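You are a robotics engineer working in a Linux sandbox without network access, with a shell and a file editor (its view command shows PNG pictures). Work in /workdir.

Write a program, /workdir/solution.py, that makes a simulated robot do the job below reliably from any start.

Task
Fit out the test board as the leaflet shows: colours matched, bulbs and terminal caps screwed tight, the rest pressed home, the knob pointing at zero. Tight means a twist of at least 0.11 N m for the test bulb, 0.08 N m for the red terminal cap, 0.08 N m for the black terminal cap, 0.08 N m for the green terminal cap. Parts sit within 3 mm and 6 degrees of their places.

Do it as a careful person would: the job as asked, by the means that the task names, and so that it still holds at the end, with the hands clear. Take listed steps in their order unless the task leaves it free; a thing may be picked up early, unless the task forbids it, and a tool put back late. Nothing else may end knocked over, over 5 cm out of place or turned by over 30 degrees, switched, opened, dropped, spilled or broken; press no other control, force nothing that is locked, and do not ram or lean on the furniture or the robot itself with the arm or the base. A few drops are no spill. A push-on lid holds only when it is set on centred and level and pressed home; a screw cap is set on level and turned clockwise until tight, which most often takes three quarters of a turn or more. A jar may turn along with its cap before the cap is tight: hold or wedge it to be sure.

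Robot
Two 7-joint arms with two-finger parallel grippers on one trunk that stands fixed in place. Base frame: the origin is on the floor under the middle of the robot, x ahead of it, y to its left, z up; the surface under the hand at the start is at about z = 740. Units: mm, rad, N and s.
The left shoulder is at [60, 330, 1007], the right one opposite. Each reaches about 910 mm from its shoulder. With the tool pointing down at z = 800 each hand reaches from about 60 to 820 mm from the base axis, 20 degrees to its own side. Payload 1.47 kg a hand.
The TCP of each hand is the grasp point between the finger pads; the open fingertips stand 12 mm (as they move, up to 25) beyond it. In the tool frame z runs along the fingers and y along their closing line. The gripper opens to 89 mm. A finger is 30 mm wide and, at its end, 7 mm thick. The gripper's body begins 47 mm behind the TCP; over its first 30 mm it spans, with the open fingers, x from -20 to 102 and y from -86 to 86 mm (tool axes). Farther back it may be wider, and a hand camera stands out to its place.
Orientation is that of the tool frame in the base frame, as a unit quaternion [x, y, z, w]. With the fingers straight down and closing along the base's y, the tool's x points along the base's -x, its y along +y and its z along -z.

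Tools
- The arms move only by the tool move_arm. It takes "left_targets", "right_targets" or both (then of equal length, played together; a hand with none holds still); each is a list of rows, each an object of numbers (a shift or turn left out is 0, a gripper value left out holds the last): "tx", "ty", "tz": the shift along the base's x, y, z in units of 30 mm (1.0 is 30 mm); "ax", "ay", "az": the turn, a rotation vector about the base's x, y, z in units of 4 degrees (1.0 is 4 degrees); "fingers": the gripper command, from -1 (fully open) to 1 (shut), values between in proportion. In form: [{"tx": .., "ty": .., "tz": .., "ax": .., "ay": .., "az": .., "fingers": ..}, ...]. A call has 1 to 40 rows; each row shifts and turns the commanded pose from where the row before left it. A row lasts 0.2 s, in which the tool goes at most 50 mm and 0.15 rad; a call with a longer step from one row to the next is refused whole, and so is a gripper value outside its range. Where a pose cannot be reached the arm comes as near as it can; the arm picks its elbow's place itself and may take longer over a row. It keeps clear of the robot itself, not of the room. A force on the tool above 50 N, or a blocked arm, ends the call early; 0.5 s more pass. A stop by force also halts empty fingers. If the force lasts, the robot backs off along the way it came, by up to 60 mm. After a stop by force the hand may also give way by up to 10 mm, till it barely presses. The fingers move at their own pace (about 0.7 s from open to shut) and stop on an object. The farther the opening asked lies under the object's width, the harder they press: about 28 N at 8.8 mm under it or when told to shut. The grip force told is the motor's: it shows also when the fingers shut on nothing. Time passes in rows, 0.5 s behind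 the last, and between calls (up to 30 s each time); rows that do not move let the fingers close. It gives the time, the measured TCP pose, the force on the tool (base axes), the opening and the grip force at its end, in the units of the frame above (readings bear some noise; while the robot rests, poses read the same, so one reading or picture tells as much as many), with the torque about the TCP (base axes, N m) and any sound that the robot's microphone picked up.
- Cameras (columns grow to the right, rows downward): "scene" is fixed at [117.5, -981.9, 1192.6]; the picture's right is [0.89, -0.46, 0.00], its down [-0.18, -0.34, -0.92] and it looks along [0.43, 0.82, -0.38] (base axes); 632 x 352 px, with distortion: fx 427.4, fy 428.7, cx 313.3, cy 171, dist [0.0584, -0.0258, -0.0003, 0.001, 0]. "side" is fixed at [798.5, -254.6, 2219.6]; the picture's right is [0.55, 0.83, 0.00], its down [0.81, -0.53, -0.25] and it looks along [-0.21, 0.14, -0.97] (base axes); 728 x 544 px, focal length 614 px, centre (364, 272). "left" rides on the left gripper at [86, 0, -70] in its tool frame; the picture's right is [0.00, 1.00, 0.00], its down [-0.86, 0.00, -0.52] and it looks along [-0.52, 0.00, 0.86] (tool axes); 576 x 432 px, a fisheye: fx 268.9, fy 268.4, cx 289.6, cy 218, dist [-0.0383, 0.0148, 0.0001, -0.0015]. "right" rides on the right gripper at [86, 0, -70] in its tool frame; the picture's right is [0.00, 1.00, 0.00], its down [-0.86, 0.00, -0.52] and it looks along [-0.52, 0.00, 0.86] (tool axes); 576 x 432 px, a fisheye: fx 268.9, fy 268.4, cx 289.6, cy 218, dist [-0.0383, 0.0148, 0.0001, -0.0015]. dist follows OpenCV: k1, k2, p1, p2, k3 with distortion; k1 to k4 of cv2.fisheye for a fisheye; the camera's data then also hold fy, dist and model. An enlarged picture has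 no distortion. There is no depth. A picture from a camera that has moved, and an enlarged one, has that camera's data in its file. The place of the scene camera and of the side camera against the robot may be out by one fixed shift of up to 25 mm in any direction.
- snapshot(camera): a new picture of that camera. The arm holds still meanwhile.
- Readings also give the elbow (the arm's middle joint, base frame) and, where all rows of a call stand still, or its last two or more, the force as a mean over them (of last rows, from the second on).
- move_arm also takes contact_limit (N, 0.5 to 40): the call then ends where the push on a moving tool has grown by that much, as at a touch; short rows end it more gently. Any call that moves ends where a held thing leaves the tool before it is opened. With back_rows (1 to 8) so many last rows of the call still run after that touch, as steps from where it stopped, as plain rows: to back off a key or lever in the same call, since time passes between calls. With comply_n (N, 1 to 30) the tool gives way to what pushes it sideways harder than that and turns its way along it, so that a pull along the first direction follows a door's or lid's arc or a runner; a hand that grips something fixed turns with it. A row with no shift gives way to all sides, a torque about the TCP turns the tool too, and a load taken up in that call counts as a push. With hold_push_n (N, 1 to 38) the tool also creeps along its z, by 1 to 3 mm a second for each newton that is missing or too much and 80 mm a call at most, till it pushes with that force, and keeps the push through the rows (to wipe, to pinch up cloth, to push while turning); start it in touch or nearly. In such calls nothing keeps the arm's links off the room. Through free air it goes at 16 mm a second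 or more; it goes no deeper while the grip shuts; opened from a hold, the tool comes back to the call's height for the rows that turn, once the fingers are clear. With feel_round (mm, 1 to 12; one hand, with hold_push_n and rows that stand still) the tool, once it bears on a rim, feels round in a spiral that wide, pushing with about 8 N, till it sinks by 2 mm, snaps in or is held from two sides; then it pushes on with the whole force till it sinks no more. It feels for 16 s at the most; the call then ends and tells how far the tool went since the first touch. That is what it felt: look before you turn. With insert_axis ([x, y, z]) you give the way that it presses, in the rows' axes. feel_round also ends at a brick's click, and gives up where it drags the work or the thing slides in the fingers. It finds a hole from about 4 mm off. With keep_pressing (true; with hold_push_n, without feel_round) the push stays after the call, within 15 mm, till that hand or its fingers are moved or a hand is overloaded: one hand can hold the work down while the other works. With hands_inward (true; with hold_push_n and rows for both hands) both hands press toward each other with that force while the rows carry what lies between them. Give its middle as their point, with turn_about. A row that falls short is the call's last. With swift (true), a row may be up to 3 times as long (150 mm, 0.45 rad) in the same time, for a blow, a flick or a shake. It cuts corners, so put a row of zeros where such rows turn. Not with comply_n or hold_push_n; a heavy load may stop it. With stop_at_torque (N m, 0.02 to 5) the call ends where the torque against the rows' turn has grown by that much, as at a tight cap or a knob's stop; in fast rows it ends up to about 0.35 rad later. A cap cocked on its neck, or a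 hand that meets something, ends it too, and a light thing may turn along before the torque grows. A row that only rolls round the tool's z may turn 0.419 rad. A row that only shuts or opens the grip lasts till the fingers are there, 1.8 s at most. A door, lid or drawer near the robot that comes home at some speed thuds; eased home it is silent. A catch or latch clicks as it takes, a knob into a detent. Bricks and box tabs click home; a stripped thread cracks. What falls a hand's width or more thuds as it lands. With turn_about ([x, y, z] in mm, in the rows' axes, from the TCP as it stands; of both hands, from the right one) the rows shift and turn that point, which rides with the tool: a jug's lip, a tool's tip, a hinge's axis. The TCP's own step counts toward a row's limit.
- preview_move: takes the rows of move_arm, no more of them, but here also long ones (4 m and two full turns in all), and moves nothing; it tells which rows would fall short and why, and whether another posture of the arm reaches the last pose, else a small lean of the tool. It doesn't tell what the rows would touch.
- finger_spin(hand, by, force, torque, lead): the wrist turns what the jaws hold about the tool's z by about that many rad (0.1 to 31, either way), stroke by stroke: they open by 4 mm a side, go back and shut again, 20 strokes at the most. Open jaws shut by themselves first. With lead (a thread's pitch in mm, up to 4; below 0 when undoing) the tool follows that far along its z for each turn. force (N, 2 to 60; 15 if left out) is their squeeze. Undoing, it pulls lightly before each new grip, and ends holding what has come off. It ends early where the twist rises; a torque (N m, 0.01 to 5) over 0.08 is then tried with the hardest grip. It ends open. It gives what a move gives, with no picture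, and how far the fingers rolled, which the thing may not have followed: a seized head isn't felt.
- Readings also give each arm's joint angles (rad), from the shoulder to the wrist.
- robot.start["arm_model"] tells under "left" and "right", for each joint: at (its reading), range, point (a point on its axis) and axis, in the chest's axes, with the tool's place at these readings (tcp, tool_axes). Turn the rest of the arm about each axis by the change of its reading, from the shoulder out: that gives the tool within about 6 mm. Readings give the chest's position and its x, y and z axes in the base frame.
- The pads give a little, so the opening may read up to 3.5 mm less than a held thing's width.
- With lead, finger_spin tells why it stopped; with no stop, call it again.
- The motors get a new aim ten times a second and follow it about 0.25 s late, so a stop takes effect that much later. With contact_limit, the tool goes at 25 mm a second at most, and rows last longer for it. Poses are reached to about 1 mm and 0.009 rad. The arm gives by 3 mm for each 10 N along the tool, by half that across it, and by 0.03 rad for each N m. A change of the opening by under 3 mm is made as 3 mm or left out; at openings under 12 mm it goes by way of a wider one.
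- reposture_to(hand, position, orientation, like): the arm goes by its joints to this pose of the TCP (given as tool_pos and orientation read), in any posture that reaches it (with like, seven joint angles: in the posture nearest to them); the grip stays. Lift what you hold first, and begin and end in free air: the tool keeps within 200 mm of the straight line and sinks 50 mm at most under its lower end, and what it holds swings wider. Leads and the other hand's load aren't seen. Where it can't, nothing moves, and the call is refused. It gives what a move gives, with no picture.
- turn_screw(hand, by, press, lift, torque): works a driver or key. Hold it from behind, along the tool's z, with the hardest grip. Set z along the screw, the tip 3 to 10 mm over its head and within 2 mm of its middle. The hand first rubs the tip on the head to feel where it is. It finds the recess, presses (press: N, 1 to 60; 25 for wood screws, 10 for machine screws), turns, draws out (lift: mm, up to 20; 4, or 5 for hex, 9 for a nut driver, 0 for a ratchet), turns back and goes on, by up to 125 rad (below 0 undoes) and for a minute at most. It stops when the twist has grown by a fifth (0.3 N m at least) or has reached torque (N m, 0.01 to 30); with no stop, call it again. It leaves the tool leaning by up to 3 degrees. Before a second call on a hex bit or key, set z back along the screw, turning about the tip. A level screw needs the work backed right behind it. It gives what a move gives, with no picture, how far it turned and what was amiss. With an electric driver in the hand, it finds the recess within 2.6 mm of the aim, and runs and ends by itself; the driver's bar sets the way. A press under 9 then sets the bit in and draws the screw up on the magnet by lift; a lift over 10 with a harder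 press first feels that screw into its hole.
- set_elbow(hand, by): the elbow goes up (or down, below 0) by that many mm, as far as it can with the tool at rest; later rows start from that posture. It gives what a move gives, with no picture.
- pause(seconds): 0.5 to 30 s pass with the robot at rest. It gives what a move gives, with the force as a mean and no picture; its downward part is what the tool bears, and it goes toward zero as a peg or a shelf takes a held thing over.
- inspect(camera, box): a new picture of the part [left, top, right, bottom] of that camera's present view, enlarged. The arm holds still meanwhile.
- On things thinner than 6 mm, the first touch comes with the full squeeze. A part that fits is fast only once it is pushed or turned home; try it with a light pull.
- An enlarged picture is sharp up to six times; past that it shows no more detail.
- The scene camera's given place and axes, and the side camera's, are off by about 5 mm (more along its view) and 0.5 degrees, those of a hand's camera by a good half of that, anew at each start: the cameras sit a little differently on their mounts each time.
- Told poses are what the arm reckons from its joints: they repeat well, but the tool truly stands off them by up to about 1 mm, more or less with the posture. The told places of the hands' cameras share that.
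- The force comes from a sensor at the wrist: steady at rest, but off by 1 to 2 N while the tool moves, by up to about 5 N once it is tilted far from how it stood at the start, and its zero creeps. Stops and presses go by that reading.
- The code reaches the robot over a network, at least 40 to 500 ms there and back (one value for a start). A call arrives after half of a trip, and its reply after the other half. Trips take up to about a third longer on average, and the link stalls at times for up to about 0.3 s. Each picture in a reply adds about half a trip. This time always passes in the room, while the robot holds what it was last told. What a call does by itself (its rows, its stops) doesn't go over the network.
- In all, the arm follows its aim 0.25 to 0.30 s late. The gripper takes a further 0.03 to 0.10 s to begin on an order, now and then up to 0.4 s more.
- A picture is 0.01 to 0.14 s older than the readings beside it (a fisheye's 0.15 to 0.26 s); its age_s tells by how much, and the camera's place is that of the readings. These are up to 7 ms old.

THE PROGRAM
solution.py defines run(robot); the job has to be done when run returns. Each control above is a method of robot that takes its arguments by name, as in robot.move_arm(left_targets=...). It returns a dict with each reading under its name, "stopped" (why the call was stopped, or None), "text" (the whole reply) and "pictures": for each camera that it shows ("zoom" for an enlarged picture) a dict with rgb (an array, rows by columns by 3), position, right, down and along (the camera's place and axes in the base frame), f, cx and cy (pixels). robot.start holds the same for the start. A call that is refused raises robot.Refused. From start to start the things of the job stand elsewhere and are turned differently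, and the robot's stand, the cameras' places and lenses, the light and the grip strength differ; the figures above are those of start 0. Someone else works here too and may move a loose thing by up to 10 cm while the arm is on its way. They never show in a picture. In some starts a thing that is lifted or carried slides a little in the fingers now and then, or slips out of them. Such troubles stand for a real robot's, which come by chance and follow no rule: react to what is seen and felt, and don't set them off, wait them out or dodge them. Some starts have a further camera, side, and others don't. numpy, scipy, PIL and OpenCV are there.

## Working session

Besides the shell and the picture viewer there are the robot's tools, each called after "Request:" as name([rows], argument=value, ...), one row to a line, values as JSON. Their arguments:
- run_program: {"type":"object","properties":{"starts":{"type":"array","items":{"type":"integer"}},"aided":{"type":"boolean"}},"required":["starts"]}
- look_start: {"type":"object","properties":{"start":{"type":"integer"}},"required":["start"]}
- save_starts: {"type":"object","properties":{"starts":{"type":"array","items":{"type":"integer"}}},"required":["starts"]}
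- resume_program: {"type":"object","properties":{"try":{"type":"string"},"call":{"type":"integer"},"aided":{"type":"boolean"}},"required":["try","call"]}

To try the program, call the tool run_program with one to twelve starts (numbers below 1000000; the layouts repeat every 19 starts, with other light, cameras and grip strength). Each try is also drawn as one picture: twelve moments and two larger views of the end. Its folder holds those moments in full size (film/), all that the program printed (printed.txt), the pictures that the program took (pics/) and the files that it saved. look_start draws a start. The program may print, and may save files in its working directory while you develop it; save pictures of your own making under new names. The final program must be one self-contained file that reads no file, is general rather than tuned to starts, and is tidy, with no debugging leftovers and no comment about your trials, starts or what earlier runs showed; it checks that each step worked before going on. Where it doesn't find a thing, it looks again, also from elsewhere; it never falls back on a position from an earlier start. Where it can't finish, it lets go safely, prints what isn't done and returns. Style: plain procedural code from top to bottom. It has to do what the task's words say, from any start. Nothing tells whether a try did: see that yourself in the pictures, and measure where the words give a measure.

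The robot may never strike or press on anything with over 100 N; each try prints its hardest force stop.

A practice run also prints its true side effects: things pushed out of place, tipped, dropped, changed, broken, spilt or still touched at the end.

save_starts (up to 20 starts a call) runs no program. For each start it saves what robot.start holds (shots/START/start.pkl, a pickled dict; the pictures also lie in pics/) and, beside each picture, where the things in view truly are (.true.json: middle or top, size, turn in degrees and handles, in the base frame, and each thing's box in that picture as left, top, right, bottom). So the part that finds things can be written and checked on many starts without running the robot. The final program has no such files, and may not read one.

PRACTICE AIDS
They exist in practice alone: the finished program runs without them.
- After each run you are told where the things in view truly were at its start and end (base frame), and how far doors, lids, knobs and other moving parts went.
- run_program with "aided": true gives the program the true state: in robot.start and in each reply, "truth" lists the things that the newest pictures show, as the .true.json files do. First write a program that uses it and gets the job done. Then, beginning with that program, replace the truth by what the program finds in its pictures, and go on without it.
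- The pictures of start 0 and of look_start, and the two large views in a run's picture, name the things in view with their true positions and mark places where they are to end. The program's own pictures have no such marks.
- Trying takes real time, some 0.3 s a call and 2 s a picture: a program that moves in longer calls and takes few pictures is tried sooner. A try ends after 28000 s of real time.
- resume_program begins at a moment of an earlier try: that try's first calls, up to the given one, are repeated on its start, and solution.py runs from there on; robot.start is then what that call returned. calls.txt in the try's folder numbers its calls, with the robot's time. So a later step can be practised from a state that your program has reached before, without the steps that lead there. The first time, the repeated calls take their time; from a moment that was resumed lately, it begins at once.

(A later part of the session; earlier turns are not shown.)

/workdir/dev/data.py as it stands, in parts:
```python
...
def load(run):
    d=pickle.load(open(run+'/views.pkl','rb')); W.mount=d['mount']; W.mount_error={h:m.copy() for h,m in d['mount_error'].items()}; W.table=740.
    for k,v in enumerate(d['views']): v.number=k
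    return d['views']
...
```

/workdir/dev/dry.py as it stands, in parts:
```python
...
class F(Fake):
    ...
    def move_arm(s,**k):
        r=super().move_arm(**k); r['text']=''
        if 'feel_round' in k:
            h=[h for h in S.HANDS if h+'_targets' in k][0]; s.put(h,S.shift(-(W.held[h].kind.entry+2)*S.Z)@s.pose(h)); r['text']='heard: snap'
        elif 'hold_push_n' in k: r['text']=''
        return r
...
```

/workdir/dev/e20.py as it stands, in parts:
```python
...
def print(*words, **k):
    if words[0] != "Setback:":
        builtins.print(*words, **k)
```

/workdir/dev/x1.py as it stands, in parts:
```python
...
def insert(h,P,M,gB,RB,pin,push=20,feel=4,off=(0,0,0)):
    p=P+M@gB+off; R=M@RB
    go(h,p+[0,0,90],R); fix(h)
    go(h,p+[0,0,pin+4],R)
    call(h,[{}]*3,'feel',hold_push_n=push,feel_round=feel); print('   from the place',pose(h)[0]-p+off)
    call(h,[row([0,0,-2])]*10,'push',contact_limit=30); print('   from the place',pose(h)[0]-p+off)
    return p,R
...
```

View /workdir/pics/a.png

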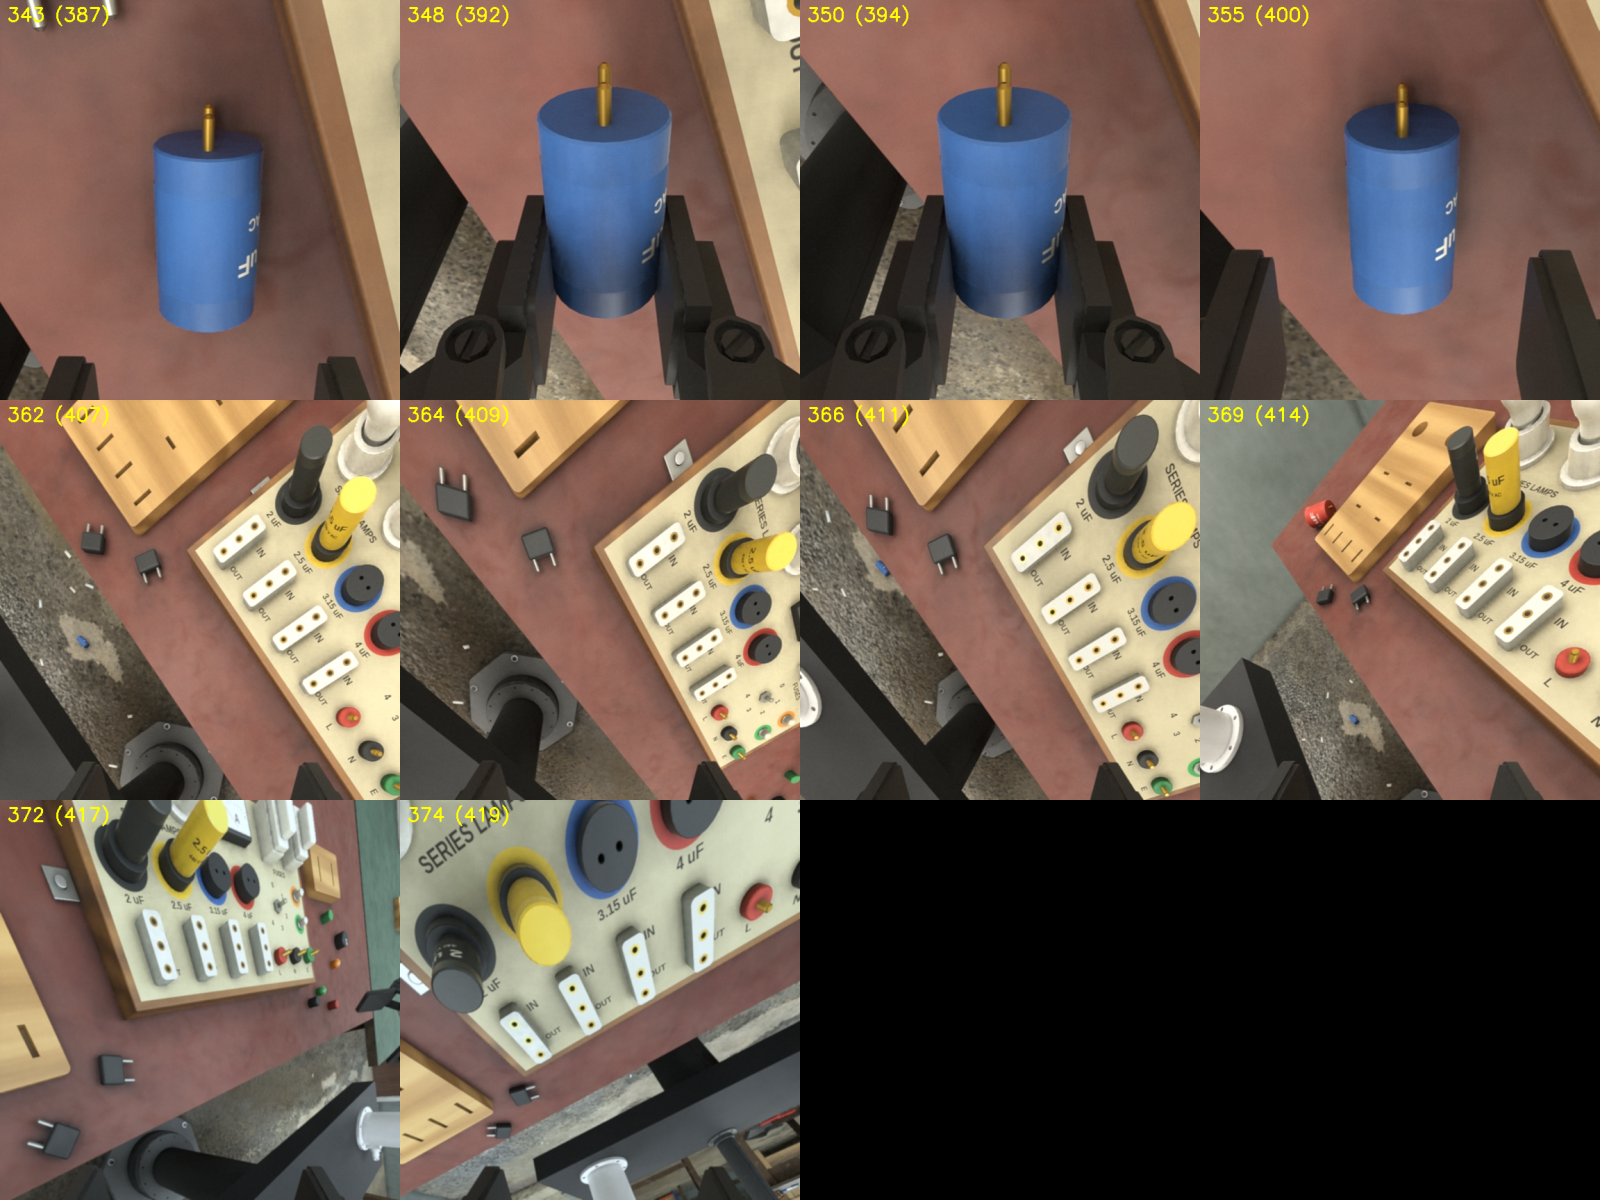

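```bash
cd /workdir && sed -n '/^def hazard/,/^def meeting/p' dev/src/i_work.py; cat dev/src/h_plan.py
```

```text
def hazard(kind, spot):
    """How bad it is if a part falls from a spot: it may break or roll off the table, a small one wedge on the board."""
    beside_board = max(0, *np.abs(apply(inverse(world.board), spot)[:2]) - BOARD_HALF)
    wedging = (0.3 if kind.small or kind is LINK else 0.03) * np.exp(-beside_board / 60)
    rolling_off = np.exp((world.table_top[:, 0].min() - spot[0]) / 80)
    return (0.05 + wedging + rolling_off) * (spot[2] - world.table) / 150


def meeting(giver):


# ---------------------------------------------------------------- choosing grasps and places
# A grasp's use is "axial" (from the top, ready to set the part in), "side" or "foot" (by the shank, across or along
# it, ready to pass it on), "carry" (only to lay it elsewhere) or "rough" (the same, but askew, so that it is not
# known how the part comes to sit). A grip is a part's pose in the tool frame.

STANDOFF = 65.0
UPRIGHT_REACH = 705.0  # from the shoulder, with the fingers straight down
SURE_DEPTH = 2.5  # a grasp must still hold if the fingers stop this much too early
SIDEWAYS = frame(-Z, -X)
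FROM_ABOVE = frame(X, -Z)
LENGTHWISE = frame(Y, -X)
FINGER_ROOM = ((18, 4, 0), (12, 2, 3), (14, 0, 6), (7, 2, 9), (5, 0, 16))  # spare opening, margin, cost


def gripped(kind, tips):
    """The grip and the opening when the middle of the fingertips has this pose in the part's frame."""
    x, y, z = apply(inverse(tips), kind.points).T
    y = y[(np.abs(x) < 15) & (z < 0) & (z > -40)]
    y = y if len(y) > 2 else np.zeros(1)
    return inverse(tips @ shift([0, (y.max() + y.min()) / 2, -tip(np.ptp(y))])), np.ptp(y)


def facing(kind, place, direction, step=180):
    """The roll about a part's axis, in whole steps unless it is round, that turns its x toward a direction."""
    x, y, _ = direction @ place[:3, :3]
    degrees = np.degrees(np.arctan2(y, x))
    return turn(Z, degrees if kind.round else step * round(degrees / step))


def squared(part):
    """A part's pose with x up if it lies, and ahead if it stands."""
    return part.pose @ facing(part.kind, part.pose, Z if abs(part.pose[2, 2]) < 0.9 else X)


def attitudes(kind, use, own):
    """Orientations of the tool in the frame of a part with this pose, each with a cost."""
    if use == "rough":
        return [(0, pose(own[:3, :3].T) @ frame(heading(yaw), -Z) @ turn(X, skew) @ turn(Y, tilt))
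                for yaw, skew, tilt in product(range(0, 360, 12), (0, -15, 15), range(-45, 46, 15))]
    rolls = [turn(Z, roll) for roll in range(0, 360, 12 if kind.round else 180 if use == "foot" else 90)]
    if use == "axial":
        return [(0, roll @ FROM_ABOVE) for roll in rolls]
    if use == "foot":
        return [(8, roll) for roll in rolls]
    if use == "side":
        return [(6 + abs(pitch) / 2, roll @ SIDEWAYS @ turn(Y, pitch)) for roll in rolls for pitch in (0, -10, 10)]
    leans = {"fuse": (0, -12, 12), "lens": ()}.get(kind.family, (0,))
    return ([(0, roll @ SIDEWAYS @ turn(Y, pitch)) for roll in rolls for pitch in range(0, 360, 12)]
            + [((20 if kind is BULB else 8) + abs(lean) / 2, turn(Z, roll) @ LENGTHWISE @ turn(Z, flip) @ turn(X, lean))
               for roll, flip, lean in product(range(0, 360, 12), (0, 180), leans)])


def footholds(kind, use, attitude):
    """Poses of the fingertips in a part's frame, each with a cost, the cheapest first."""
    if use == "axial":
        return [(rise, shift((kind.hold + rise) * Z) @ attitude) for rise in (0, 2.5, 5)]
    if use == "foot":
        return [(0, shift(kind.shank * Z) @ attitude)]
    levels = [kind.shank - 15] if use == "side" else kind.waists
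    centred = use == "side" or kind is LINK and abs(attitude[2, 1]) > 0.9  # a pad must bear on both pins or on none
    depths = (9, 6.5, 4.4, 3) + (0, -3, -6) * (use == "rough")
    spots = product(enumerate(levels), (0,) if centred else (0, -7, 7, -11.5, 11.5), depths)
    return sorted(((2 * k + abs(across) / 3 + max(12 / max(depth, 3), 7 - depth),
                    shift(height * Z) @ attitude @ shift([across, 0, depth]))
                   for (k, height), across, depth in spots), key=lambda foothold: foothold[0])


def finger_room(place, width):
    """The cost and the opening with which the fingers can come to a pose and shut there, or None."""
    shut = apply(place, pad_points(round(width))) - 1.2 * Z
    if free(shut, 0):
        for spare, margin, cost in FINGER_ROOM:
            if free(shut, margin) and free(apply(place, hand_points(round(width + spare))) - 1.2 * Z, margin):
                return cost, min(width + spare, OPEN)
    return None


def effort(hand, place, back=STANDOFF):
    """How hard it is for an arm to work at a pose, and to come from above or behind it; None if it cannot."""
    q = posture(hand, place)
    if q is None:
        return None
    for stop in (place, shift(back * Z) @ place, place @ shift(-back * Z)):
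        there = posture(hand, stop, q)
        if (there is None or strain(there) > 2.1 or np.abs(there[:, None] - JOINT_RANGE).min() < 0.08
                or not fits(hand, stop, there, PALM_POINTS, 4)
                or gap_between_arms(limb(hand, stop, there, PALM_POINTS), RESTING_LIMB[OTHER[hand]]) < 50):
            return None
    return 4 * strain(q) + 2 * max(1.3 - q[3], 0) + 20 * max(q[3] - 2.5, 0) + 0.2 * abs(q[6])


def grasps(hand, part, use):
    """Yields the grasps of one use with which a hand can take a part, the more upright ones first."""
    own, options = squared(part), []
    for cost, attitude in attitudes(part.kind, use, own):
        _, closing, along = (own @ attitude)[2, :3]
        tilt, skew = np.degrees(np.arccos(np.clip(-along, -1, 1))), np.degrees(np.arcsin(min(abs(closing), 1)))
        if tilt < 62 and skew < 36:
            options.append((cost + tilt / 4 + skew / 3, attitude))
    for cost, attitude in sorted(options, key=lambda option: option[0]):
        if posture(hand, pose((own @ attitude)[:3, :3], middle(part)) @ shift(-25 * Z)) is None:
            continue
        best = None
        for extra, tips in footholds(part.kind, use, attitude):
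            cheaper = best is None or cost + extra < best.cost
            if cheaper and apply(own @ tips, [15 * X, -15 * X])[:, 2].min() > world.table + 1.2:
                grip, width = gripped(part.kind, tips)
                tried = any(close(own @ inverse(grip), failed, 8, 15) for failed in world.failed_grasps)
                room = None if tried or width < 8 else finger_room(own @ inverse(grip), width)
                if (room is not None and (best is None or cost + extra + room[0] < best.cost)
                        and gripped(part.kind, tips @ shift(-SURE_DEPTH * Z))[1] > width - 1.5):
                    best = SimpleNamespace(part=part, hand=hand, use=use, tool=inverse(grip), width=width,
                                           gap=room[1], cost=cost + extra + room[0])
        if best is not None:
            work = effort(hand, own @ best.tool)
            if work is not None:
                best.cost += work
                yield best


def grip_of(grasp):
    return inverse(squared(grasp.part) @ grasp.tool) @ grasp.part.pose


def next_seat(kind):
    return world.board @ next(seat for step_kind, seat in world.steps + STEPS if step_kind is kind)


def leaning(hand, spot):
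    """The slight turn about a spot that an arm needs to reach it from above; none unless it lies very far out."""
    outward = (spot - SHOULDER[hand]) * [1, 1, 0]
    lean = np.degrees((np.linalg.norm(outward) - UPRIGHT_REACH) / (WRIST[2] + 40))
    return shift(spot) @ turn(unit(np.cross(outward, Z)), np.clip(lean, 0, 3.5)) @ shift(-spot)


def at_seat(hand, grip, seat):
    """The tool pose in which a hand holds a part so gripped in its seat."""
    return leaning(hand, seat[:3, 3]) @ seat @ inverse(grip)


def seating(kind, hand, grip, width):
    """The cost and the part's pose for the easiest way to bring a part so gripped to its seat, or None."""
    options = []
    for roll in range(0, 360, {"knob": 360, "bulb": 30, "lens": 30, "cap": 30}.get(kind.family, 180)):
        seat = next_seat(kind) @ turn(Z, roll)
        place = at_seat(hand, grip, seat)
        room, work = finger_room(place, width), effort(hand, place, 48)
        if room is not None and work is not None:
            options.append((room[0] + work + 50 * apart(place @ grip, seat)[1], seat))
    return min(options, key=lambda option: option[0], default=None)


def setting_hands(kind):
    """The hands that can set a part in once it has been passed to them, with the cost."""
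    grip, width = gripped(kind, shift(max(kind.shank + 2.5, kind.hold) * Z) @ FROM_ABOVE)
    ways = {hand: seating(kind, hand, grip, width) for hand in HANDS}
    return {hand: way[0] for hand, way in ways.items() if way is not None}


def direct_grasp(part, setters):
    """The best grasp that brings a part to its seat without laying it down again, or None."""
    options = []
    for hand, cost in setters.items():
        options += [(cost + grasp.cost, grasp) for use in ("side", "foot")
                    for grasp in islice(grasps(OTHER[hand], part, use), 3)]
        for grasp in islice(grasps(hand, part, "axial"), 30):
            way = seating(part.kind, hand, grip_of(grasp), grasp.width)
            if way is not None:
                options.append((way[0] + grasp.cost, grasp))
    return min(options, key=lambda option: option[0], default=(0, None))[1]


def clearings(kind, near):
    """Bare spots on the table, the roomy ones that both arms reach first."""
    bare = (world.heights[0] < world.table + 0.5) & footprint(world.table_top)
    room = CELL * cv2.distanceTransform(np.uint8(bare), cv2.DIST_L2, 5)[::7, ::7].ravel()
    spots = MAP_CORNER + CELL * np.indices(MAP_SHAPE)[:, ::7, ::7].reshape(2, -1).T
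    reach = np.max([np.linalg.norm(spots - SHOULDER[hand][:2], axis=1) for hand in HANDS], axis=0)
    edge = spots[:, 0] - world.table_top[:, 0].min()
    cost = (np.maximum(kind.radius + 25 - room, 0) + np.maximum(reach - 620, 0) / 4 + np.maximum(65 - edge, 0) / 2
            + np.linalg.norm(spots - near[:2], axis=1) / 100)
    for doubtful in world.to_look_at:
        room[np.linalg.norm(spots - doubtful[:2], axis=1) < 70] = 0
    chosen = []
    for k in np.argsort(cost + 1000 * (room < 0.6 * kind.radius + 12))[:600]:
        if all(np.linalg.norm(spots[k] - spot) > 25 for spot in chosen):
            chosen.append(spots[k])
    return chosen[:40]


def better_place(kind, hand, grip, width, near):
    """A pose on the bare table where a hand can lay a part so gripped and from where it can go to its seat."""
    setters, best = setting_hands(kind), None
    toward_wrist = facing(kind, grip, -Z)
    ways = [turn(Y, tilt) @ turn(Z, 180) @ inverse(toward_wrist) for tilt in kind.rests]
    for count, spot in enumerate(clearings(kind, near)):
        if best is not None and best[0] < 12 + 2 * count:
            break
        for attitude, yaw in product(ways, range(0, 360, 30)):
            rest_pose = laid(kind, turn(Z, yaw) @ attitude, spot, world.table)
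            place = rest_pose @ inverse(grip)
            if place[2, 2] > -0.4 or not free(apply(rest_pose, kind.points[::3]) + 0.5 * Z, 8):
                continue
            room = finger_room(shift(0.5 * Z) @ place, width)
            work = None if room is None else effort(hand, place)
            onward = None if work is None else direct_grasp(SimpleNamespace(kind=kind, pose=rest_pose), setters)
            if onward is not None and (best is None or count + room[0] + work + onward.cost < best[0]):
                best = count + room[0] + work + onward.cost, rest_pose
    return None if best is None else best[1]


def any_place(kind, hand, grip, width, near):
    """A pose on or just over the bare table where a hand can leave a part so gripped, leaning toward a rest."""
    def fall(lean):
        (x, y, z), rests = (FROM_ABOVE @ lean @ grip)[2, :3], np.radians(kind.rests)
        nearness = np.hypot(x, y * kind.round) * np.sin(rests) + z * np.cos(rests)
        return np.arccos(min(nearness.max(), 1)) + 0.3 * np.linalg.norm(twist(np.eye(4), lean))

    leans = [turn(axis, tilt) for axis in (Y, X) for tilt in range(-60, 61, 15)]
    for lean, lift, spot in product(sorted(leans, key=fall), (0,) if kind is BULB else (0, 10), clearings(kind, near)):
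        own = laid(kind, frame([*(spot - SHOULDER[hand][:2]), 0], -Z) @ lean @ grip, spot, world.table + lift)
        place = own @ inverse(grip)
        if (lean[2, 2] > 0.99 or finger_room(shift(0.5 * Z) @ place, width)) and effort(hand, place) is not None:
            return own
    raise Setback("there is no place to lay the " + kind.name)


def carrying_grasp(part):
    """The best grasp with which a part can be moved to a better place, or else to any place; or None."""
    options = [grasp for hand in HANDS for grasp in islice(grasps(hand, part, "carry"), 12)]
    options = sorted(options, key=lambda grasp: grasp.cost)[:8]
    for grasp in options:
        if better_place(part.kind, grasp.hand, grip_of(grasp), grasp.width, middle(part)) is not None:
            return grasp
        grasp.cost += 100
    return options[0] if options else None


def loose_parts(kind=None):
    return [part for part in world.parts
            if part.pose is not None and not part.done and (kind is None or part.kind is kind)]


def best_grasp(part, setters):
    """The best grasp of a part: one that leads straight to its seat, unless moving it first is much easier."""
    direct = direct_grasp(part, setters)
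    carrying = carrying_grasp(part) if direct is None or direct.cost > 20 else None
    if carrying is not None:
        carrying.cost += 18
    return min(filter(None, (direct, carrying)), key=lambda grasp: grasp.cost, default=None)


def rough_grasp(part):
    """The best grasp of a part that is hemmed in, taking it as narrowly as may be; or None."""
    options = [grasp for hand in HANDS for grasp in islice(grasps(hand, part, "rough"), 40)]
    return min(options, key=lambda grasp: grasp.cost + 2 * grasp.width, default=None)


def pressing(spot, tilts=(0, 15, -15, 30, -30, 45, -45)):
    """Tool poses in which the shut fingertips bear on a spot."""
    for tilt, yaw in product(tilts, range(0, 360, 30)):
        yield frame(heading(yaw), -Z, spot) @ turn(Y, tilt) @ shift([15 * np.sign(tilt), 0, -tip(0)])


def rack_under(part):
    """The middle of the top of the rack that is nearest to a part."""
    return min((rack[1::2].mean(0) for rack in world.racks), key=lambda top: np.linalg.norm(top - middle(part)))


def pulling_grasp(hand, part):
    """The best grasp of a part that stands on a rack, with the camera turned away from the rack's middle; or None."""
    away = unit(middle(part) - rack_under(part))
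    return min(grasps(hand, part, "axial"), default=None,
               key=lambda grasp: grasp.cost - 100 * (squared(part) @ grasp.tool)[:3, 0] @ away)


def steadying(grasp):
    """How the other hand can hold down the rack on which a part stands while this grasp takes it; or None."""
    hand, rack, taking = OTHER[grasp.hand], rack_under(grasp.part), squared(grasp.part) @ grasp.tool
    taker = [limb(grasp.hand, stop, posture(grasp.hand, taking), hand_points(round(grasp.gap)))
             for stop in (taking, shift(STANDOFF * Z) @ taking)]
    for share in (0.3, 0.2, 0.1, 0):  # the nearer to the part, the less the rack can tip
        for place in pressing(rack + share * (middle(grasp.part) - rack) * [1, 1, 0], (30, 45, 53)):
            if finger_room(shift(3 * Z) @ place, 0) and effort(hand, place) is not None:
                holder = limb(hand, place, posture(hand, place), hand_points(0))
                if all(gap_between_arms(holder, other) > 45 for other in taker):
                    return place
    return None


def dragging(part, setters):
    """How the shut fingertips, pressed on a part's top, can drag it to where it can be gripped; or None."""
    points = apply(part.pose, part.kind.points)
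    crest, on_table = points[points[:, 2] > points[:, 2].max() - 2].mean(0) + 0.5 * Z, footprint(world.table_top)
    ways = [distance * heading(bearing) for distance in (25, 50, 75, 100) for bearing in range(0, 360, 20)]
    rolls = part.kind.round and not part.kind.small
    ways.sort(key=lambda way: np.linalg.norm(way) + rolls * np.linalg.norm(np.cross(way, part.pose[:3, 2])))
    for size, way in product((0.8, 0.6), ways):  # the part turns aside where its corners meet something
        core = size * points + (1 - size) * middle(part) + 2 * Z
        if (all(free(core + share * way, 0) for share in (0.25, 0.5, 0.75)) and free(points + way + 3 * Z, 0)
                and on_table[cells(points + way + 25 * unit(way))].all()
                and best_grasp(SimpleNamespace(kind=part.kind, pose=shift(way) @ part.pose), setters)):
            for place, hand in product(pressing(crest), HANDS):
                if all(finger_room(stop, 0) and effort(hand, stop) is not None for stop in (place, shift(way) @ place)):
                    return SimpleNamespace(part=part, hand=hand, use="drag", place=place, way=way)
    return None


def on_its_seat(part):
    return np.linalg.norm((part.pose - next_seat(part.kind))[:2, 3]) < 6


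def over_board(spot):
    return bool((np.abs(apply(inverse(world.board), spot)[:2]) < BOARD_HALF).all())


def failures(part):
    return sum(np.linalg.norm(failed[:3, 3] - middle(part)) < 60 for failed in world.failed_grasps)


def last_resort(part, setters):
    """A way to drag a part free that is hemmed in, or a rough grasp, which comes first on the board; or None."""
    redraw([part])
    rough = rough_grasp(part) if failures(part) < 3 else None
    if rough is not None and over_board(middle(part)):
        return rough
    world.failed_grasps.clear()
    return dragging(part, setters) or rough


def grasp_among(wanted):
    """The grasp with which to go on: of one of these parts if that goes well, else of one that is in its way."""
    redraw(wanted)
    setters, options = setting_hands(wanted[0].kind), []
    for part in wanted:
        redraw([part])
        options.append(best_grasp(part, setters) if failures(part) < 3 else None)
    if any(options):
        return min(filter(None, options), key=lambda grasp: grasp.cost)
    for part, neighbour in product(wanted, loose_parts()):
        if neighbour is not part and np.linalg.norm(middle(part) - middle(neighbour)) < 90:
            redraw([part, neighbour])
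            if best_grasp(part, setters):
                redraw([neighbour])
                grasp = carrying_grasp(neighbour)
                if grasp is not None:
                    return grasp
    return next(filter(None, (last_resort(part, setters) for part in wanted)), None)


def walled_in(part):
    """Whether no hand could grip a part where it lies once the board is fitted out."""
    redraw(world.parts, [SimpleNamespace(kind=kind, pose=world.board @ seat) for kind, seat in STEPS])
    within_reach = any(any(grasps(hand, part, use)) for use in ("carry", "side", "axial") for hand in HANDS)
    redraw()
    return not within_reach


def choose_grasp(parts):
    """The grasp that leads on to one of these like parts, or None. One that is loose on the board comes first."""
    groups = list(filter(on_its_seat, parts)), [part for part in parts if over_board(middle(part))], parts
    return next(filter(None, map(grasp_among, filter(None, groups))), None)
```

```bash
cd /workdir && cat dev/src/d_views.py; cat dev/data.py; ls runs/058_start396/pics | grep -E "^1(8|9)[0-9]_" | head; cat runs/058_start396/pics/189_zoom.json; sed -n '/^def refine/,/^def /p' dev/src/f_fit.py
```

```text
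# ---------------------------------------------------------------- pictures

def camera_pose(picture):
    return frame(picture["right"], picture["along"], picture["position"])


def photo(hand, target, radius):
    """An enlarged picture from a hand's camera of what lies within a radius round a point."""
    lens = world.robot.start["pictures"][hand]
    x, y, z = apply(inverse(tool(hand) @ world.mount[hand] @ world.mount_error[hand]), target)
    off_axis = np.arctan2(np.hypot(x, y), z)
    pixel = [lens["cx"], lens["cy"]] + lens["f"] * off_axis * (1 + lens["dist"][0] * off_axis ** 2) * unit([x, y])
    half = np.clip(lens["f"] * np.arctan2(radius, np.linalg.norm([x, y, z])), 40, 150)
    pixel = np.clip(pixel, half, np.array(lens["rgb"].shape[1::-1]) - half)
    picture = call("inspect", camera=hand, box=[int(v) for v in np.r_[pixel - half, pixel + half]])["pictures"]["zoom"]
    return SimpleNamespace(hand=hand, rgb=picture["rgb"], f=picture["f"], told=camera_pose(picture),
                           centre=np.array([picture["cx"], picture["cy"]]),
                           hands={h: (tool(h), max(round(opening(h)), 0)) for h in HANDS})


def eye(view):
    return view.told @ world.mount_error[view.hand]


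def project(view, points):
    local = apply(inverse(eye(view)), points)
    return view.f * local[..., :2] / np.maximum(local[..., 2:], 1.0) + view.centre


def viewpoint(hand, target, direction, distance, outward, pitch):
    """The tool pose whose camera looks at a target along a direction, pitched off the tool's z."""
    place = frame(outward, direction) @ turn(Y, pitch)
    return shift(target - distance * unit(direction) - apply(place, world.mount[hand][:3, 3])) @ place


def look(target, radius, distance, direction=-Z, hands=HANDS, yaw=0):
    """Moves a camera to look at a point, as nearly along the direction as it can, and takes a picture."""
    choices = []
    for hand, tilt, side, spin, pitch in product(hands, (0, 14, 28, 42), range(0, 360, 45), (0, -50, 50), (14, 26, 2)):
        if tilt or not side:
            along = -Z * np.cos(np.radians(tilt)) + heading(side) * np.sin(np.radians(tilt))
            outward = apply(turn(Z, yaw + spin), target - SHOULDER[hand]) * [1, 1, 0]
            cost = (np.degrees(np.arccos(np.clip(along @ unit(direction), -1, 1))) + abs(spin) / 4 + abs(pitch - 14) / 4
                    + np.linalg.norm(target - tool(hand)[:3, 3]) / 100)
            choices.append((cost, hand, along, outward, pitch))
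    tried = 0
    for _, hand, along, outward, pitch in sorted(choices, key=lambda choice: choice[0]):
        place = viewpoint(hand, target, along, distance, outward, pitch)
        q = posture(hand, place)
        if q is not None and fits(hand, place, q, outline(hand, OPEN), ROOMY) and tried < 4:
            tried += 1
            with suppress(Setback):
                travel(hand, place, OPEN)
                return photo(hand, target, radius)
            log("look failed", target)  #DBG
    return None


def survey():
    """Pictures of the whole table from above, each place from two sides; each survey from other spots."""
    views, aside = [], 45 * heading(135 * world.surveys) * bool(world.surveys)
    world.surveys += 1
    for hand in HANDS:
        rest(OTHER[hand])
        for column, y in enumerate((80, 240, 400, 560)):
            for x in (320, 550, 780)[::1 if column % 2 == 0 else -1]:
                views.append(look(aside + [x, SIDE[hand] * y, world.table], 180, 370, hands=[hand]))
    return [view for view in views if view is not None]


def begin(robot):
    """What is known before anything has been looked at: whatever stands far off may be tall."""
    world.robot, world.readings, world.sounds = robot, robot.start, []
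    world.steps, world.parts, world.held = list(STEPS), [], dict.fromkeys(HANDS)
    world.to_look_at, world.failed_grasps, world.not_done = [], [], []
    world.surveys, world.survey_due = 0, False
    world.mount = {h: inverse(tool(h)) @ camera_pose(robot.start["pictures"][h]) for h in HANDS}
    world.mount_error = {h: np.eye(4) for h in HANDS}
    world.cast = dict.fromkeys(HANDS, (0.0, 0.0))
    world.table = 740.0
    x = MAP_CORNER[0] + CELL * np.arange(MAP_SHAPE[0])
    profile = np.interp(x, [560, 720, 860, 862], [100, 280, 280, 900])
    world.fixtures = np.tile(world.table + profile[:, None], (1, MAP_SHAPE[1])).astype(np.float32)
    redraw()
import sys,pickle,glob,json,cv2,numpy as np
sys.path.insert(0,'/workdir'); sys.path.insert(0,'/workdir/dev')
import os
if os.environ.get('FROZEN'): sys.path.insert(0,'/tmp/frozen')
import solution as S
from mont import mont
W=S.world
def load(run):
    d=pickle.load(open(run+'/views.pkl','rb')); W.mount=d['mount']; W.mount_error={h:m.copy() for h,m in d['mount_error'].items()}; W.table=740.
    for k,v in enumerate(d['views']): v.number=k
    return d['views']
def pix(run,v):
    v.rgb=cv2.imread(sorted(glob.glob(run+'/pics/*_zoom.png'),key=lambda f:int(f.split('/')[-1].split('_')[0]))[v.number])[:,:,::-1].copy(); return v
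def views(run): return [pix(run,v) for v in load(run)]
def truth(n):
    best=[]
    for f in glob.glob(f'/workdir/shots/{n%19}/pics/*.true.json'):
        for o in json.load(open(f))['things']:
            if not any(o['name']==b['name'] and o['centre']==b['centre'] for b in best): best.append(o)
    return best
def draw(v,kind,place,size=200,pad=1.25):
    c=S.apply(place,kind.middle); u=S.project(v,c); r=kind.radius*pad*v.f/S.apply(S.inverse(S.eye(v)),c)[2]; k=size/(2*r)
    im=cv2.warpAffine(v.rgb,np.array([[k,0,size/2-k*u[0]],[0,k,size/2-k*u[1]]]),(size,size),flags=cv2.INTER_CUBIC)
    ch,rim=S.visible_edges(kind,place,v)
    for p,b in zip((S.project(v,S.apply(place,kind.edges.points[ch]))-u)*k+size/2,rim): cv2.circle(im,(int(p[0]*8),int(p[1]*8)),5,(0,255,255) if b else (255,0,255),-1,cv2.LINE_AA,3)
    return im
def scene(run):
    V=views(run); W.cast={}; W.parts=[]; W.held=dict.fromkeys(S.HANDS); W.mount_error={h:np.eye(4) for h in S.HANDS}
    S.balance_colours(V[:24]); S.find_board(V[:24]); ok=S.true_up(V[:32]); S.map_fixtures(V[:24]); return V
def compare(parts,n):
    out=[]
    for o in truth(n):
        name={'test bulb':'bulb','fuse carrier':'fuse','shorting link':'link','regulator knob':'knob'}.get(o['name'],o['name'])
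        d=[S.middle(p)-o['centre'] for p in parts if p.kind.name==name]
        d=min(d,key=np.linalg.norm) if d else np.ones(3)*99
        out.append((name,d))
    return out
182_zoom.json
182_zoom.png
189_zoom.json
189_zoom.png
190_zoom.json
190_zoom.png
191_zoom.json
191_zoom.png
196_zoom.json
196_zoom.png
{"position": [629.2, 418.0, 854.3], "right": [1.0, -0.0029, -0.0018], "down": [0.001, -0.2394, 0.9709], "along": [-0.0032, -0.9709, -0.2394], "f": 658.9, "cx": 293.6, "cy": -34.5, "age_s": 0.194}def refine(kind, place, sights, axes, spread):
    """The pose near this one whose edges fit the pictures best, and how well they fit.

    Each sight is a view and the pose, in that view, of the frame in which place and axes are given.
    The spread tells how far the pose may be off along and about the axes, in mm and degrees.
    """
    random = np.random.default_rng(0)
    spread, total, fit, most = np.array(spread, float), np.zeros(6), 0.0, 0.0
    for share in (1, 0.5, 0.2) if sights else ():
        reach = min(2.5 * share * (spread[:3].max() + spread[3:].max() / 3), 12) + 2
        slopes, score, weight = (np.concatenate(a) for a in zip(*(
            edge_profiles(kind, base @ place, view, base @ axes, reach) for view, base in sights)))
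        if weight.sum() < 15:
            return place, 0.0
        most = max(most, weight.sum())  # a pose gains nothing by hiding its edges
        weight, rows = weight / most, np.arange(len(weight))
        mean, scatter = np.zeros(6), np.diag(spread * share)
        for softness in (0.6, 0.5, 0.4, 0.3, 0.3, 0.2, 0.2, 0.15):
            soft = cv2.GaussianBlur(score, (21, 1), softness * (0.5 + share) / PROFILE_STEP)
            guesses = mean + random.standard_normal((900 if softness == 0.6 else 250, 6)) @ scatter.T
            columns = np.clip((guesses @ slopes.T / PROFILE_STEP + soft.shape[1] / 2).astype(int), 0, soft.shape[1] - 1)
            fits_of_guesses = soft[rows, columns] @ weight
            best = np.argsort(0.008 * (((total + guesses) / spread) ** 2).sum(1) - fits_of_guesses)[:25]
            scatter = np.linalg.cholesky(1.3 * np.cov(guesses[best].T) + np.diag((0.01 * spread) ** 2))
            mean, fit = guesses[best[:12]].mean(0), fits_of_guesses[best[:12]].mean()
        place, total = axes @ small_move(mean) @ inverse(axes) @ place, total + mean
    return place, float(fit)


def pin_scores(kind, place, view):
```

```bash
cd /workdir && python3 dev/pc.py 058_start396 400 4 277 296; sed -n '/^def visible_edges/,/^def refine/p' dev/src/f_fit.py; sed -n '/^def hidden/,/^def visible/p' dev/src/f_fit.py | head -60; grep -n "BULB = " -B3 -A12 dev/src/b_shapes.py
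```

```text
6
def visible_edges(kind, place, view):
    """The numbers of the edge samples that a view shows, and which of those lie on a solid's outline."""
    edges, camera = kind.edges, eye(view)[:3, 3]
    local = apply(inverse(place), camera)
    front = np.einsum("nfk,nk->nf", edges.faces, local - edges.points) > 0
    rim = front[:, 0] != front[:, 1]
    crease = front.all(1) & ((edges.faces[:, 0] * edges.faces[:, 1]).sum(1) < 0.75) & (kind.family != "lens")
    chosen = np.flatnonzero(rim | crease)
    chosen = chosen[in_plain_view(apply(place, edges.points[chosen]), view)]
    for number, body in enumerate(kind.solids):
        chosen = chosen[(edges.solid[chosen] == number) | ~hidden(edges.points[chosen], local, body)]
    for hand_pose, width in view.hands.values():
        if np.linalg.norm(hand_pose[:3, 3] - place[:3, 3]) < 200:
            for body in finger_solids(width):
                points = apply(inverse(hand_pose) @ place, edges.points[chosen])
                chosen = chosen[~hidden(points, apply(inverse(hand_pose), camera), body)]
    pixels = project(view, apply(place, edges.points[chosen]))
    chosen = chosen[((pixels > 4) & (pixels < np.array(view.rgb.shape[1::-1]) - 5)).all(1)]
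    return chosen, rim[chosen]


def edge_profiles(kind, place, view, axes, reach):
    """For each visible edge sample: how it moves across its edge for small moves about the axes,
    how much the picture looks like that edge at each distance across, and its weight."""
    chosen, rim = visible_edges(kind, place, view)
    count = int(reach / PROFILE_STEP)
    if len(chosen) < 5:
        return np.zeros((0, 6)), np.zeros((0, 2 * count + 1)), np.zeros(0)
    edges = kind.edges
    points = apply(place, edges.points[chosen])
    pixels = project(view, points)
    scale = view.f / apply(inverse(eye(view)), points)[:, 2:]
    along = project(view, apply(place, edges.points[chosen] + edges.along[chosen])) - pixels
    weight = edges.length[chosen] * np.minimum(np.linalg.norm(along / scale, axis=1), 1)
    along = unit(along)
    across = along[:, ::-1] * [1, -1]
    outward = project(view, apply(place, edges.points[chosen] + edges.faces[chosen].sum(1))) - pixels
    across *= np.where((across * outward).sum(1, keepdims=True) < 0, -1, 1)
    moves = [project(view, apply(axes @ small_move(change) @ inverse(axes), points)) - pixels for change in np.eye(6)]
    slopes = np.einsum("jnk,nk->nj", moves, across / scale)

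    blur = max(0.2 * float(np.median(scale)), 0.8)
    smooth = cv2.GaussianBlur(np.float32(view.rgb), (0, 0), blur)
    line = pixels[:, None] + PROFILE_STEP * np.arange(-count, count + 1)[:, None] * (scale * across)[:, None]

    def tone_at(offset):
        where = np.float32(line + offset[:, None])
        return tones(view, cv2.remap(smooth, where, None, cv2.INTER_LINEAR, borderMode=cv2.BORDER_REPLICATE))

    sharp, skew = (np.linalg.norm((tone_at(blur * way) - tone_at(-blur * way)) * [1.5, 1.5, 1], axis=-1)
                   for way in (across, along))
    crest = sharp / (cv2.dilate(sharp, np.ones((1, 7))) + 1e-6)
    score = crest ** 2 * sharp ** 2 / (sharp ** 2 + 2 * skew ** 2 + 0.07 ** 2)
    tone = tone_at(0 * across)
    step_out = np.r_[np.ones(7), 0, -np.ones(7)][None] / 14
    for number, body in enumerate(kind.solids):
        own = rim & (edges.solid[chosen] == number)
        if own.any():
            score[own] += cv2.filter2D(np.float64(likeness(tone[own], body.colour)), -1, step_out)
        if body.colour != kind.colour:
            weight[own] *= 1.5
    return slopes, score, weight


def refine(kind, place, sights, axes, spread):
def hidden(points, camera, body):
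    """Which points a convex solid hides from a camera, all in the solid's frame."""
    height = points @ body.planes[:, :3].T + body.planes[:, 3] + 0.05
    rate = (camera - points) @ body.planes[:, :3].T + 1e-9
    crossing = -height / rate
    return np.where(rate < 0, crossing, 0).max(1) < np.where(rate > 0, crossing, 1).min(1)


def in_plain_view(points, view):
    """Which points are surely not hidden by a fixture."""
    rays = points + np.arange(0, 45, 3)[:, None, None] * (unit(eye(view)[:3, 3] - points) - 0.2 * Z)
    return (rays[..., 2] > world.fixtures[cells(rays)] - 2).all(0)


def visible_edges(kind, place, view):
123-                 [solid(slab(12, 27, (0, 9), 1.8), "white"), solid(slab(7, 21, (6, 24), 3), "white")]
124-                 + [solid(box((-0.75, 0.75), (y - 4, y + 4), (-12, 1)), "brass") for y in (-15, 15)],
125-                 shank=9, hold=11, rim=12, waists=[4.5], rests=[108])
126:BULB = make_kind("bulb", "bulb",
127-                 [solid(lathe(arc(51.8, 22.7, 22.9, -42) + [(12.5, 28)]), "white"),
128-                  solid(lathe([(13, 23), (14, 31)]), "white"), solid(lathe([(4, 0), (13, 4.5), (13, 24)]), "metal")],
129-                 shank=22, hold=44, rim=21, waists=[52, 10], rests=[79])
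130-LINK = make_kind("link", "link", [solid(slab(6, 14.5, (0, 22), 3), "black")] + pins(2, 12, 9.5, "metal"),
131-                 shank=9, hold=4, rim=12, waists=[11, 6, 16])
132-CAPACITORS = [make_kind(colour + " capacitor", "capacitor",
133-                        [solid(lathe([(r - 0.5, 0), (r, 0.8), (r, top - 1.2), (r - 1.2, top)]), colour)]
134-                        + pins(1.5, 9, 6, "brass"), shank=top - 26, hold=top - 24, rim=9, waists=[top / 2, 9, top - 9])
135-              for colour, r, top in (("black", 12.5, 46), ("yellow", 13.5, 50), ("blue", 15, 52), ("red", 16, 56))]
136-KNOB = make_kind("knob", "knob", [solid(lathe([(16, 0), (16, 17.2), (13.8, 18.8)]), "black")],
137-                 shank=7, hold=4, rim=10.5, waists=[9], rests=[90, 0, 180])
138-LENSES = [make_kind(colour + " lens", "lens", [solid(lathe([(8.5, 0)] + arc(11.2, 8.5, 5)), colour)],
```

View /workdir/pics/a.png

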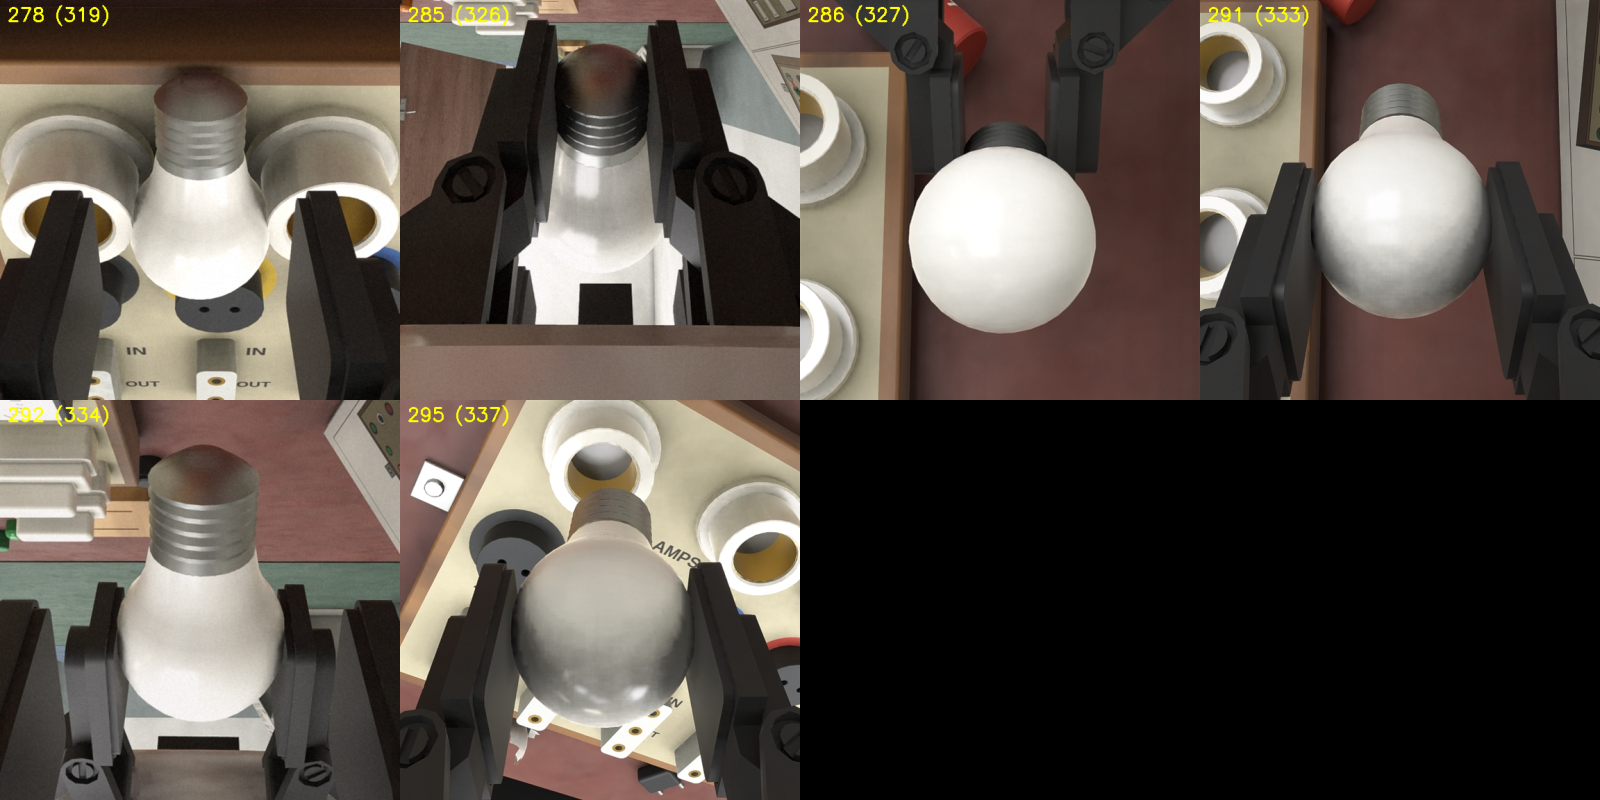

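```bash
cd /workdir && cat > solution.py <<'E'
import numpy as np
def run(robot):
    r = robot.move_arm(left_targets=[{}, {}])
    print(r["left_tool_pos"], r["left_orientation"], r["left_ft_force"], r["left_width"], r["right_tool_pos"], r["right_width"])
    for k in range(4):
        r = robot.move_arm(left_targets=[{"tz": -4.5 / 30}] * (20 if k == 0 else 5) + [{}, {}], contact_limit=4)
        print(r["left_tool_pos"], r["left_ft_force"], r["left_width"], r["stopped"])
        robot.snapshot(camera="left")
    r = robot.move_arm(left_targets=[{"tz": 10 / 30}] * 8 + [{}, {}])
    print(r["left_tool_pos"], r["left_ft_force"], r["left_width"], r["stopped"])
    robot.snapshot(camera="left")
E
cat > dev/grips.py <<'E'
import glob,pickle,sys,collections
sys.path.insert(0,'/workdir/dev')
def events(run):
    with open(run+'/events.pkl','rb') as f:
        while True:
            try: yield pickle.load(f)
            except EOFError: return
if __name__=='__main__':
    n=collections.Counter()
    for f in sorted(glob.glob('/workdir/runs/0[3-5]*/events.pkl')):
        run=f[:-11]
        for e in events(run):
            if e['name']=='grip':
                n[len(e['views'])]+=1
                if e['fit']<(0.42 if e['kind']=='bulb' else 0.5): n['low',len(e['views']),e['kind']]+=1
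    for k in sorted(n,key=str): print(k,n[k])
E
python3 dev/grips.py
```

```text
('low', 1, 'black capacitor') 6
('low', 1, 'black terminal cap') 2
('low', 1, 'blue capacitor') 1
('low', 1, 'bulb') 14
('low', 1, 'link') 11
('low', 2, 'black capacitor') 8
('low', 2, 'bulb') 1
('low', 2, 'link') 3
1 3534
2 1965
```

Request:
resume_program(try="058_start396", call=164)

```text
start 396: the program ran to its end; ended at 336 s after 11 calls; force stops 0; side effects: none; picture: runs/059_start396/film.png
truly, at the start (base frame, mm): test bulb middle [751.0, 330.0, 759.0], turned 10.0 degrees; test bulb middle [624.0, 114.0, 758.0], turned -104.0 degrees; fuse carrier middle [646.0, -94.0, 752.0], turned 78.0 degrees; fuse carrier middle [707.0, -308.0, 752.0], turned -143.0 degrees; black capacitor middle [459.0, 492.0, 752.0], turned 143.0 degrees; shorting link middle [643.0, 289.0, 746.0], turned 166.0 degrees; yellow capacitor middle [299.0, 158.0, 753.0], turned 32.0 degrees; shorting link middle [291.0, 306.0, 746.0], turned 45.0 degrees; blue capacitor middle [560.0, 454.0, 755.0], turned 19.0 degrees; shorting link middle [321.0, 456.0, 746.0], turned -16.0 degrees; red capacitor middle [589.0, 207.0, 756.0], turned -44.0 degrees; shorting link middle [312.0, -56.0, 746.0], turned -119.0 degrees; regulator knob middle [362.0, -332.0, 749.0], turned 149.0 degrees; orange lens middle [358.0, -388.0, 748.0], turned 98.0 degrees; green lens middle [458.0, -411.0, 748.0], turned -162.0 degrees; red terminal cap middle [303.0, -229.0, 749.0], turned -20.0 degrees
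truly, at the end (base frame, mm): test bulb middle [679.0, 347.0, 759.0], turned 131.0 degrees; test bulb middle [624.0, 114.0, 758.0], turned -104.0 degrees; fuse carrier middle [548.0, -150.0, 800.0], turned 90.0 degrees; fuse carrier middle [546.0, -95.0, 796.0], turned -90.0 degrees; black capacitor middle [459.0, 492.0, 752.0], turned 143.0 degrees; shorting link middle [643.0, 289.0, 746.0], turned 166.0 degrees; yellow capacitor middle [299.0, 158.0, 753.0], turned 32.0 degrees; shorting link middle [291.0, 306.0, 746.0], turned 45.0 degrees; blue capacitor middle [560.0, 454.0, 755.0], turned 19.0 degrees; shorting link middle [321.0, 456.0, 746.0], turned -16.0 degrees; red capacitor middle [589.0, 207.0, 756.0], turned -44.0 degrees; shorting link middle [312.0, -56.0, 746.0], turned -119.0 degrees; regulator knob middle [362.0, -332.0, 749.0], turned 149.0 degrees; orange lens middle [358.0, -388.0, 748.0], turned 98.0 degrees; green lens middle [458.0, -411.0, 748.0], turned -162.0 degrees; red terminal cap middle [303.0, -229.0, 749.0], turned -20.0 degrees
[329.6, 57.8, 871.1] [0.923, -0.384, -0.001, 0.001] [-0.9, 0.2, 0.5] 0.0 [364.0, -541.5, 1006.9] 63.2
[330.0, 58.2, 781.3] [-0.5, -0.2, 0.5] 0.0 None
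[330.2, 57.9, 763.8] [-1.2, 0.2, 1.3] 0.0 stopped in row 6 (left hand): the force on the tool changed by as much as was asked; the commanded pose now lies on the row's line, as far along as the tool got
[330.2, 57.9, 763.8] [-0.9, 0.6, 2.3] 0.0 stopped in row 2 (left hand): the force on the tool changed by as much as was asked; the commanded pose now lies on the row's line, as far along as the tool got
[330.1, 57.9, 763.8] [-0.9, 1.0, 2.3] 0.0 stopped in row 2 (left hand): the force on the tool changed by as much as was asked; the commanded pose now lies on the row's line, as far along as the tool got
[330.3, 57.8, 843.8] [-0.8, 0.0, 0.7] 0.0 None
```

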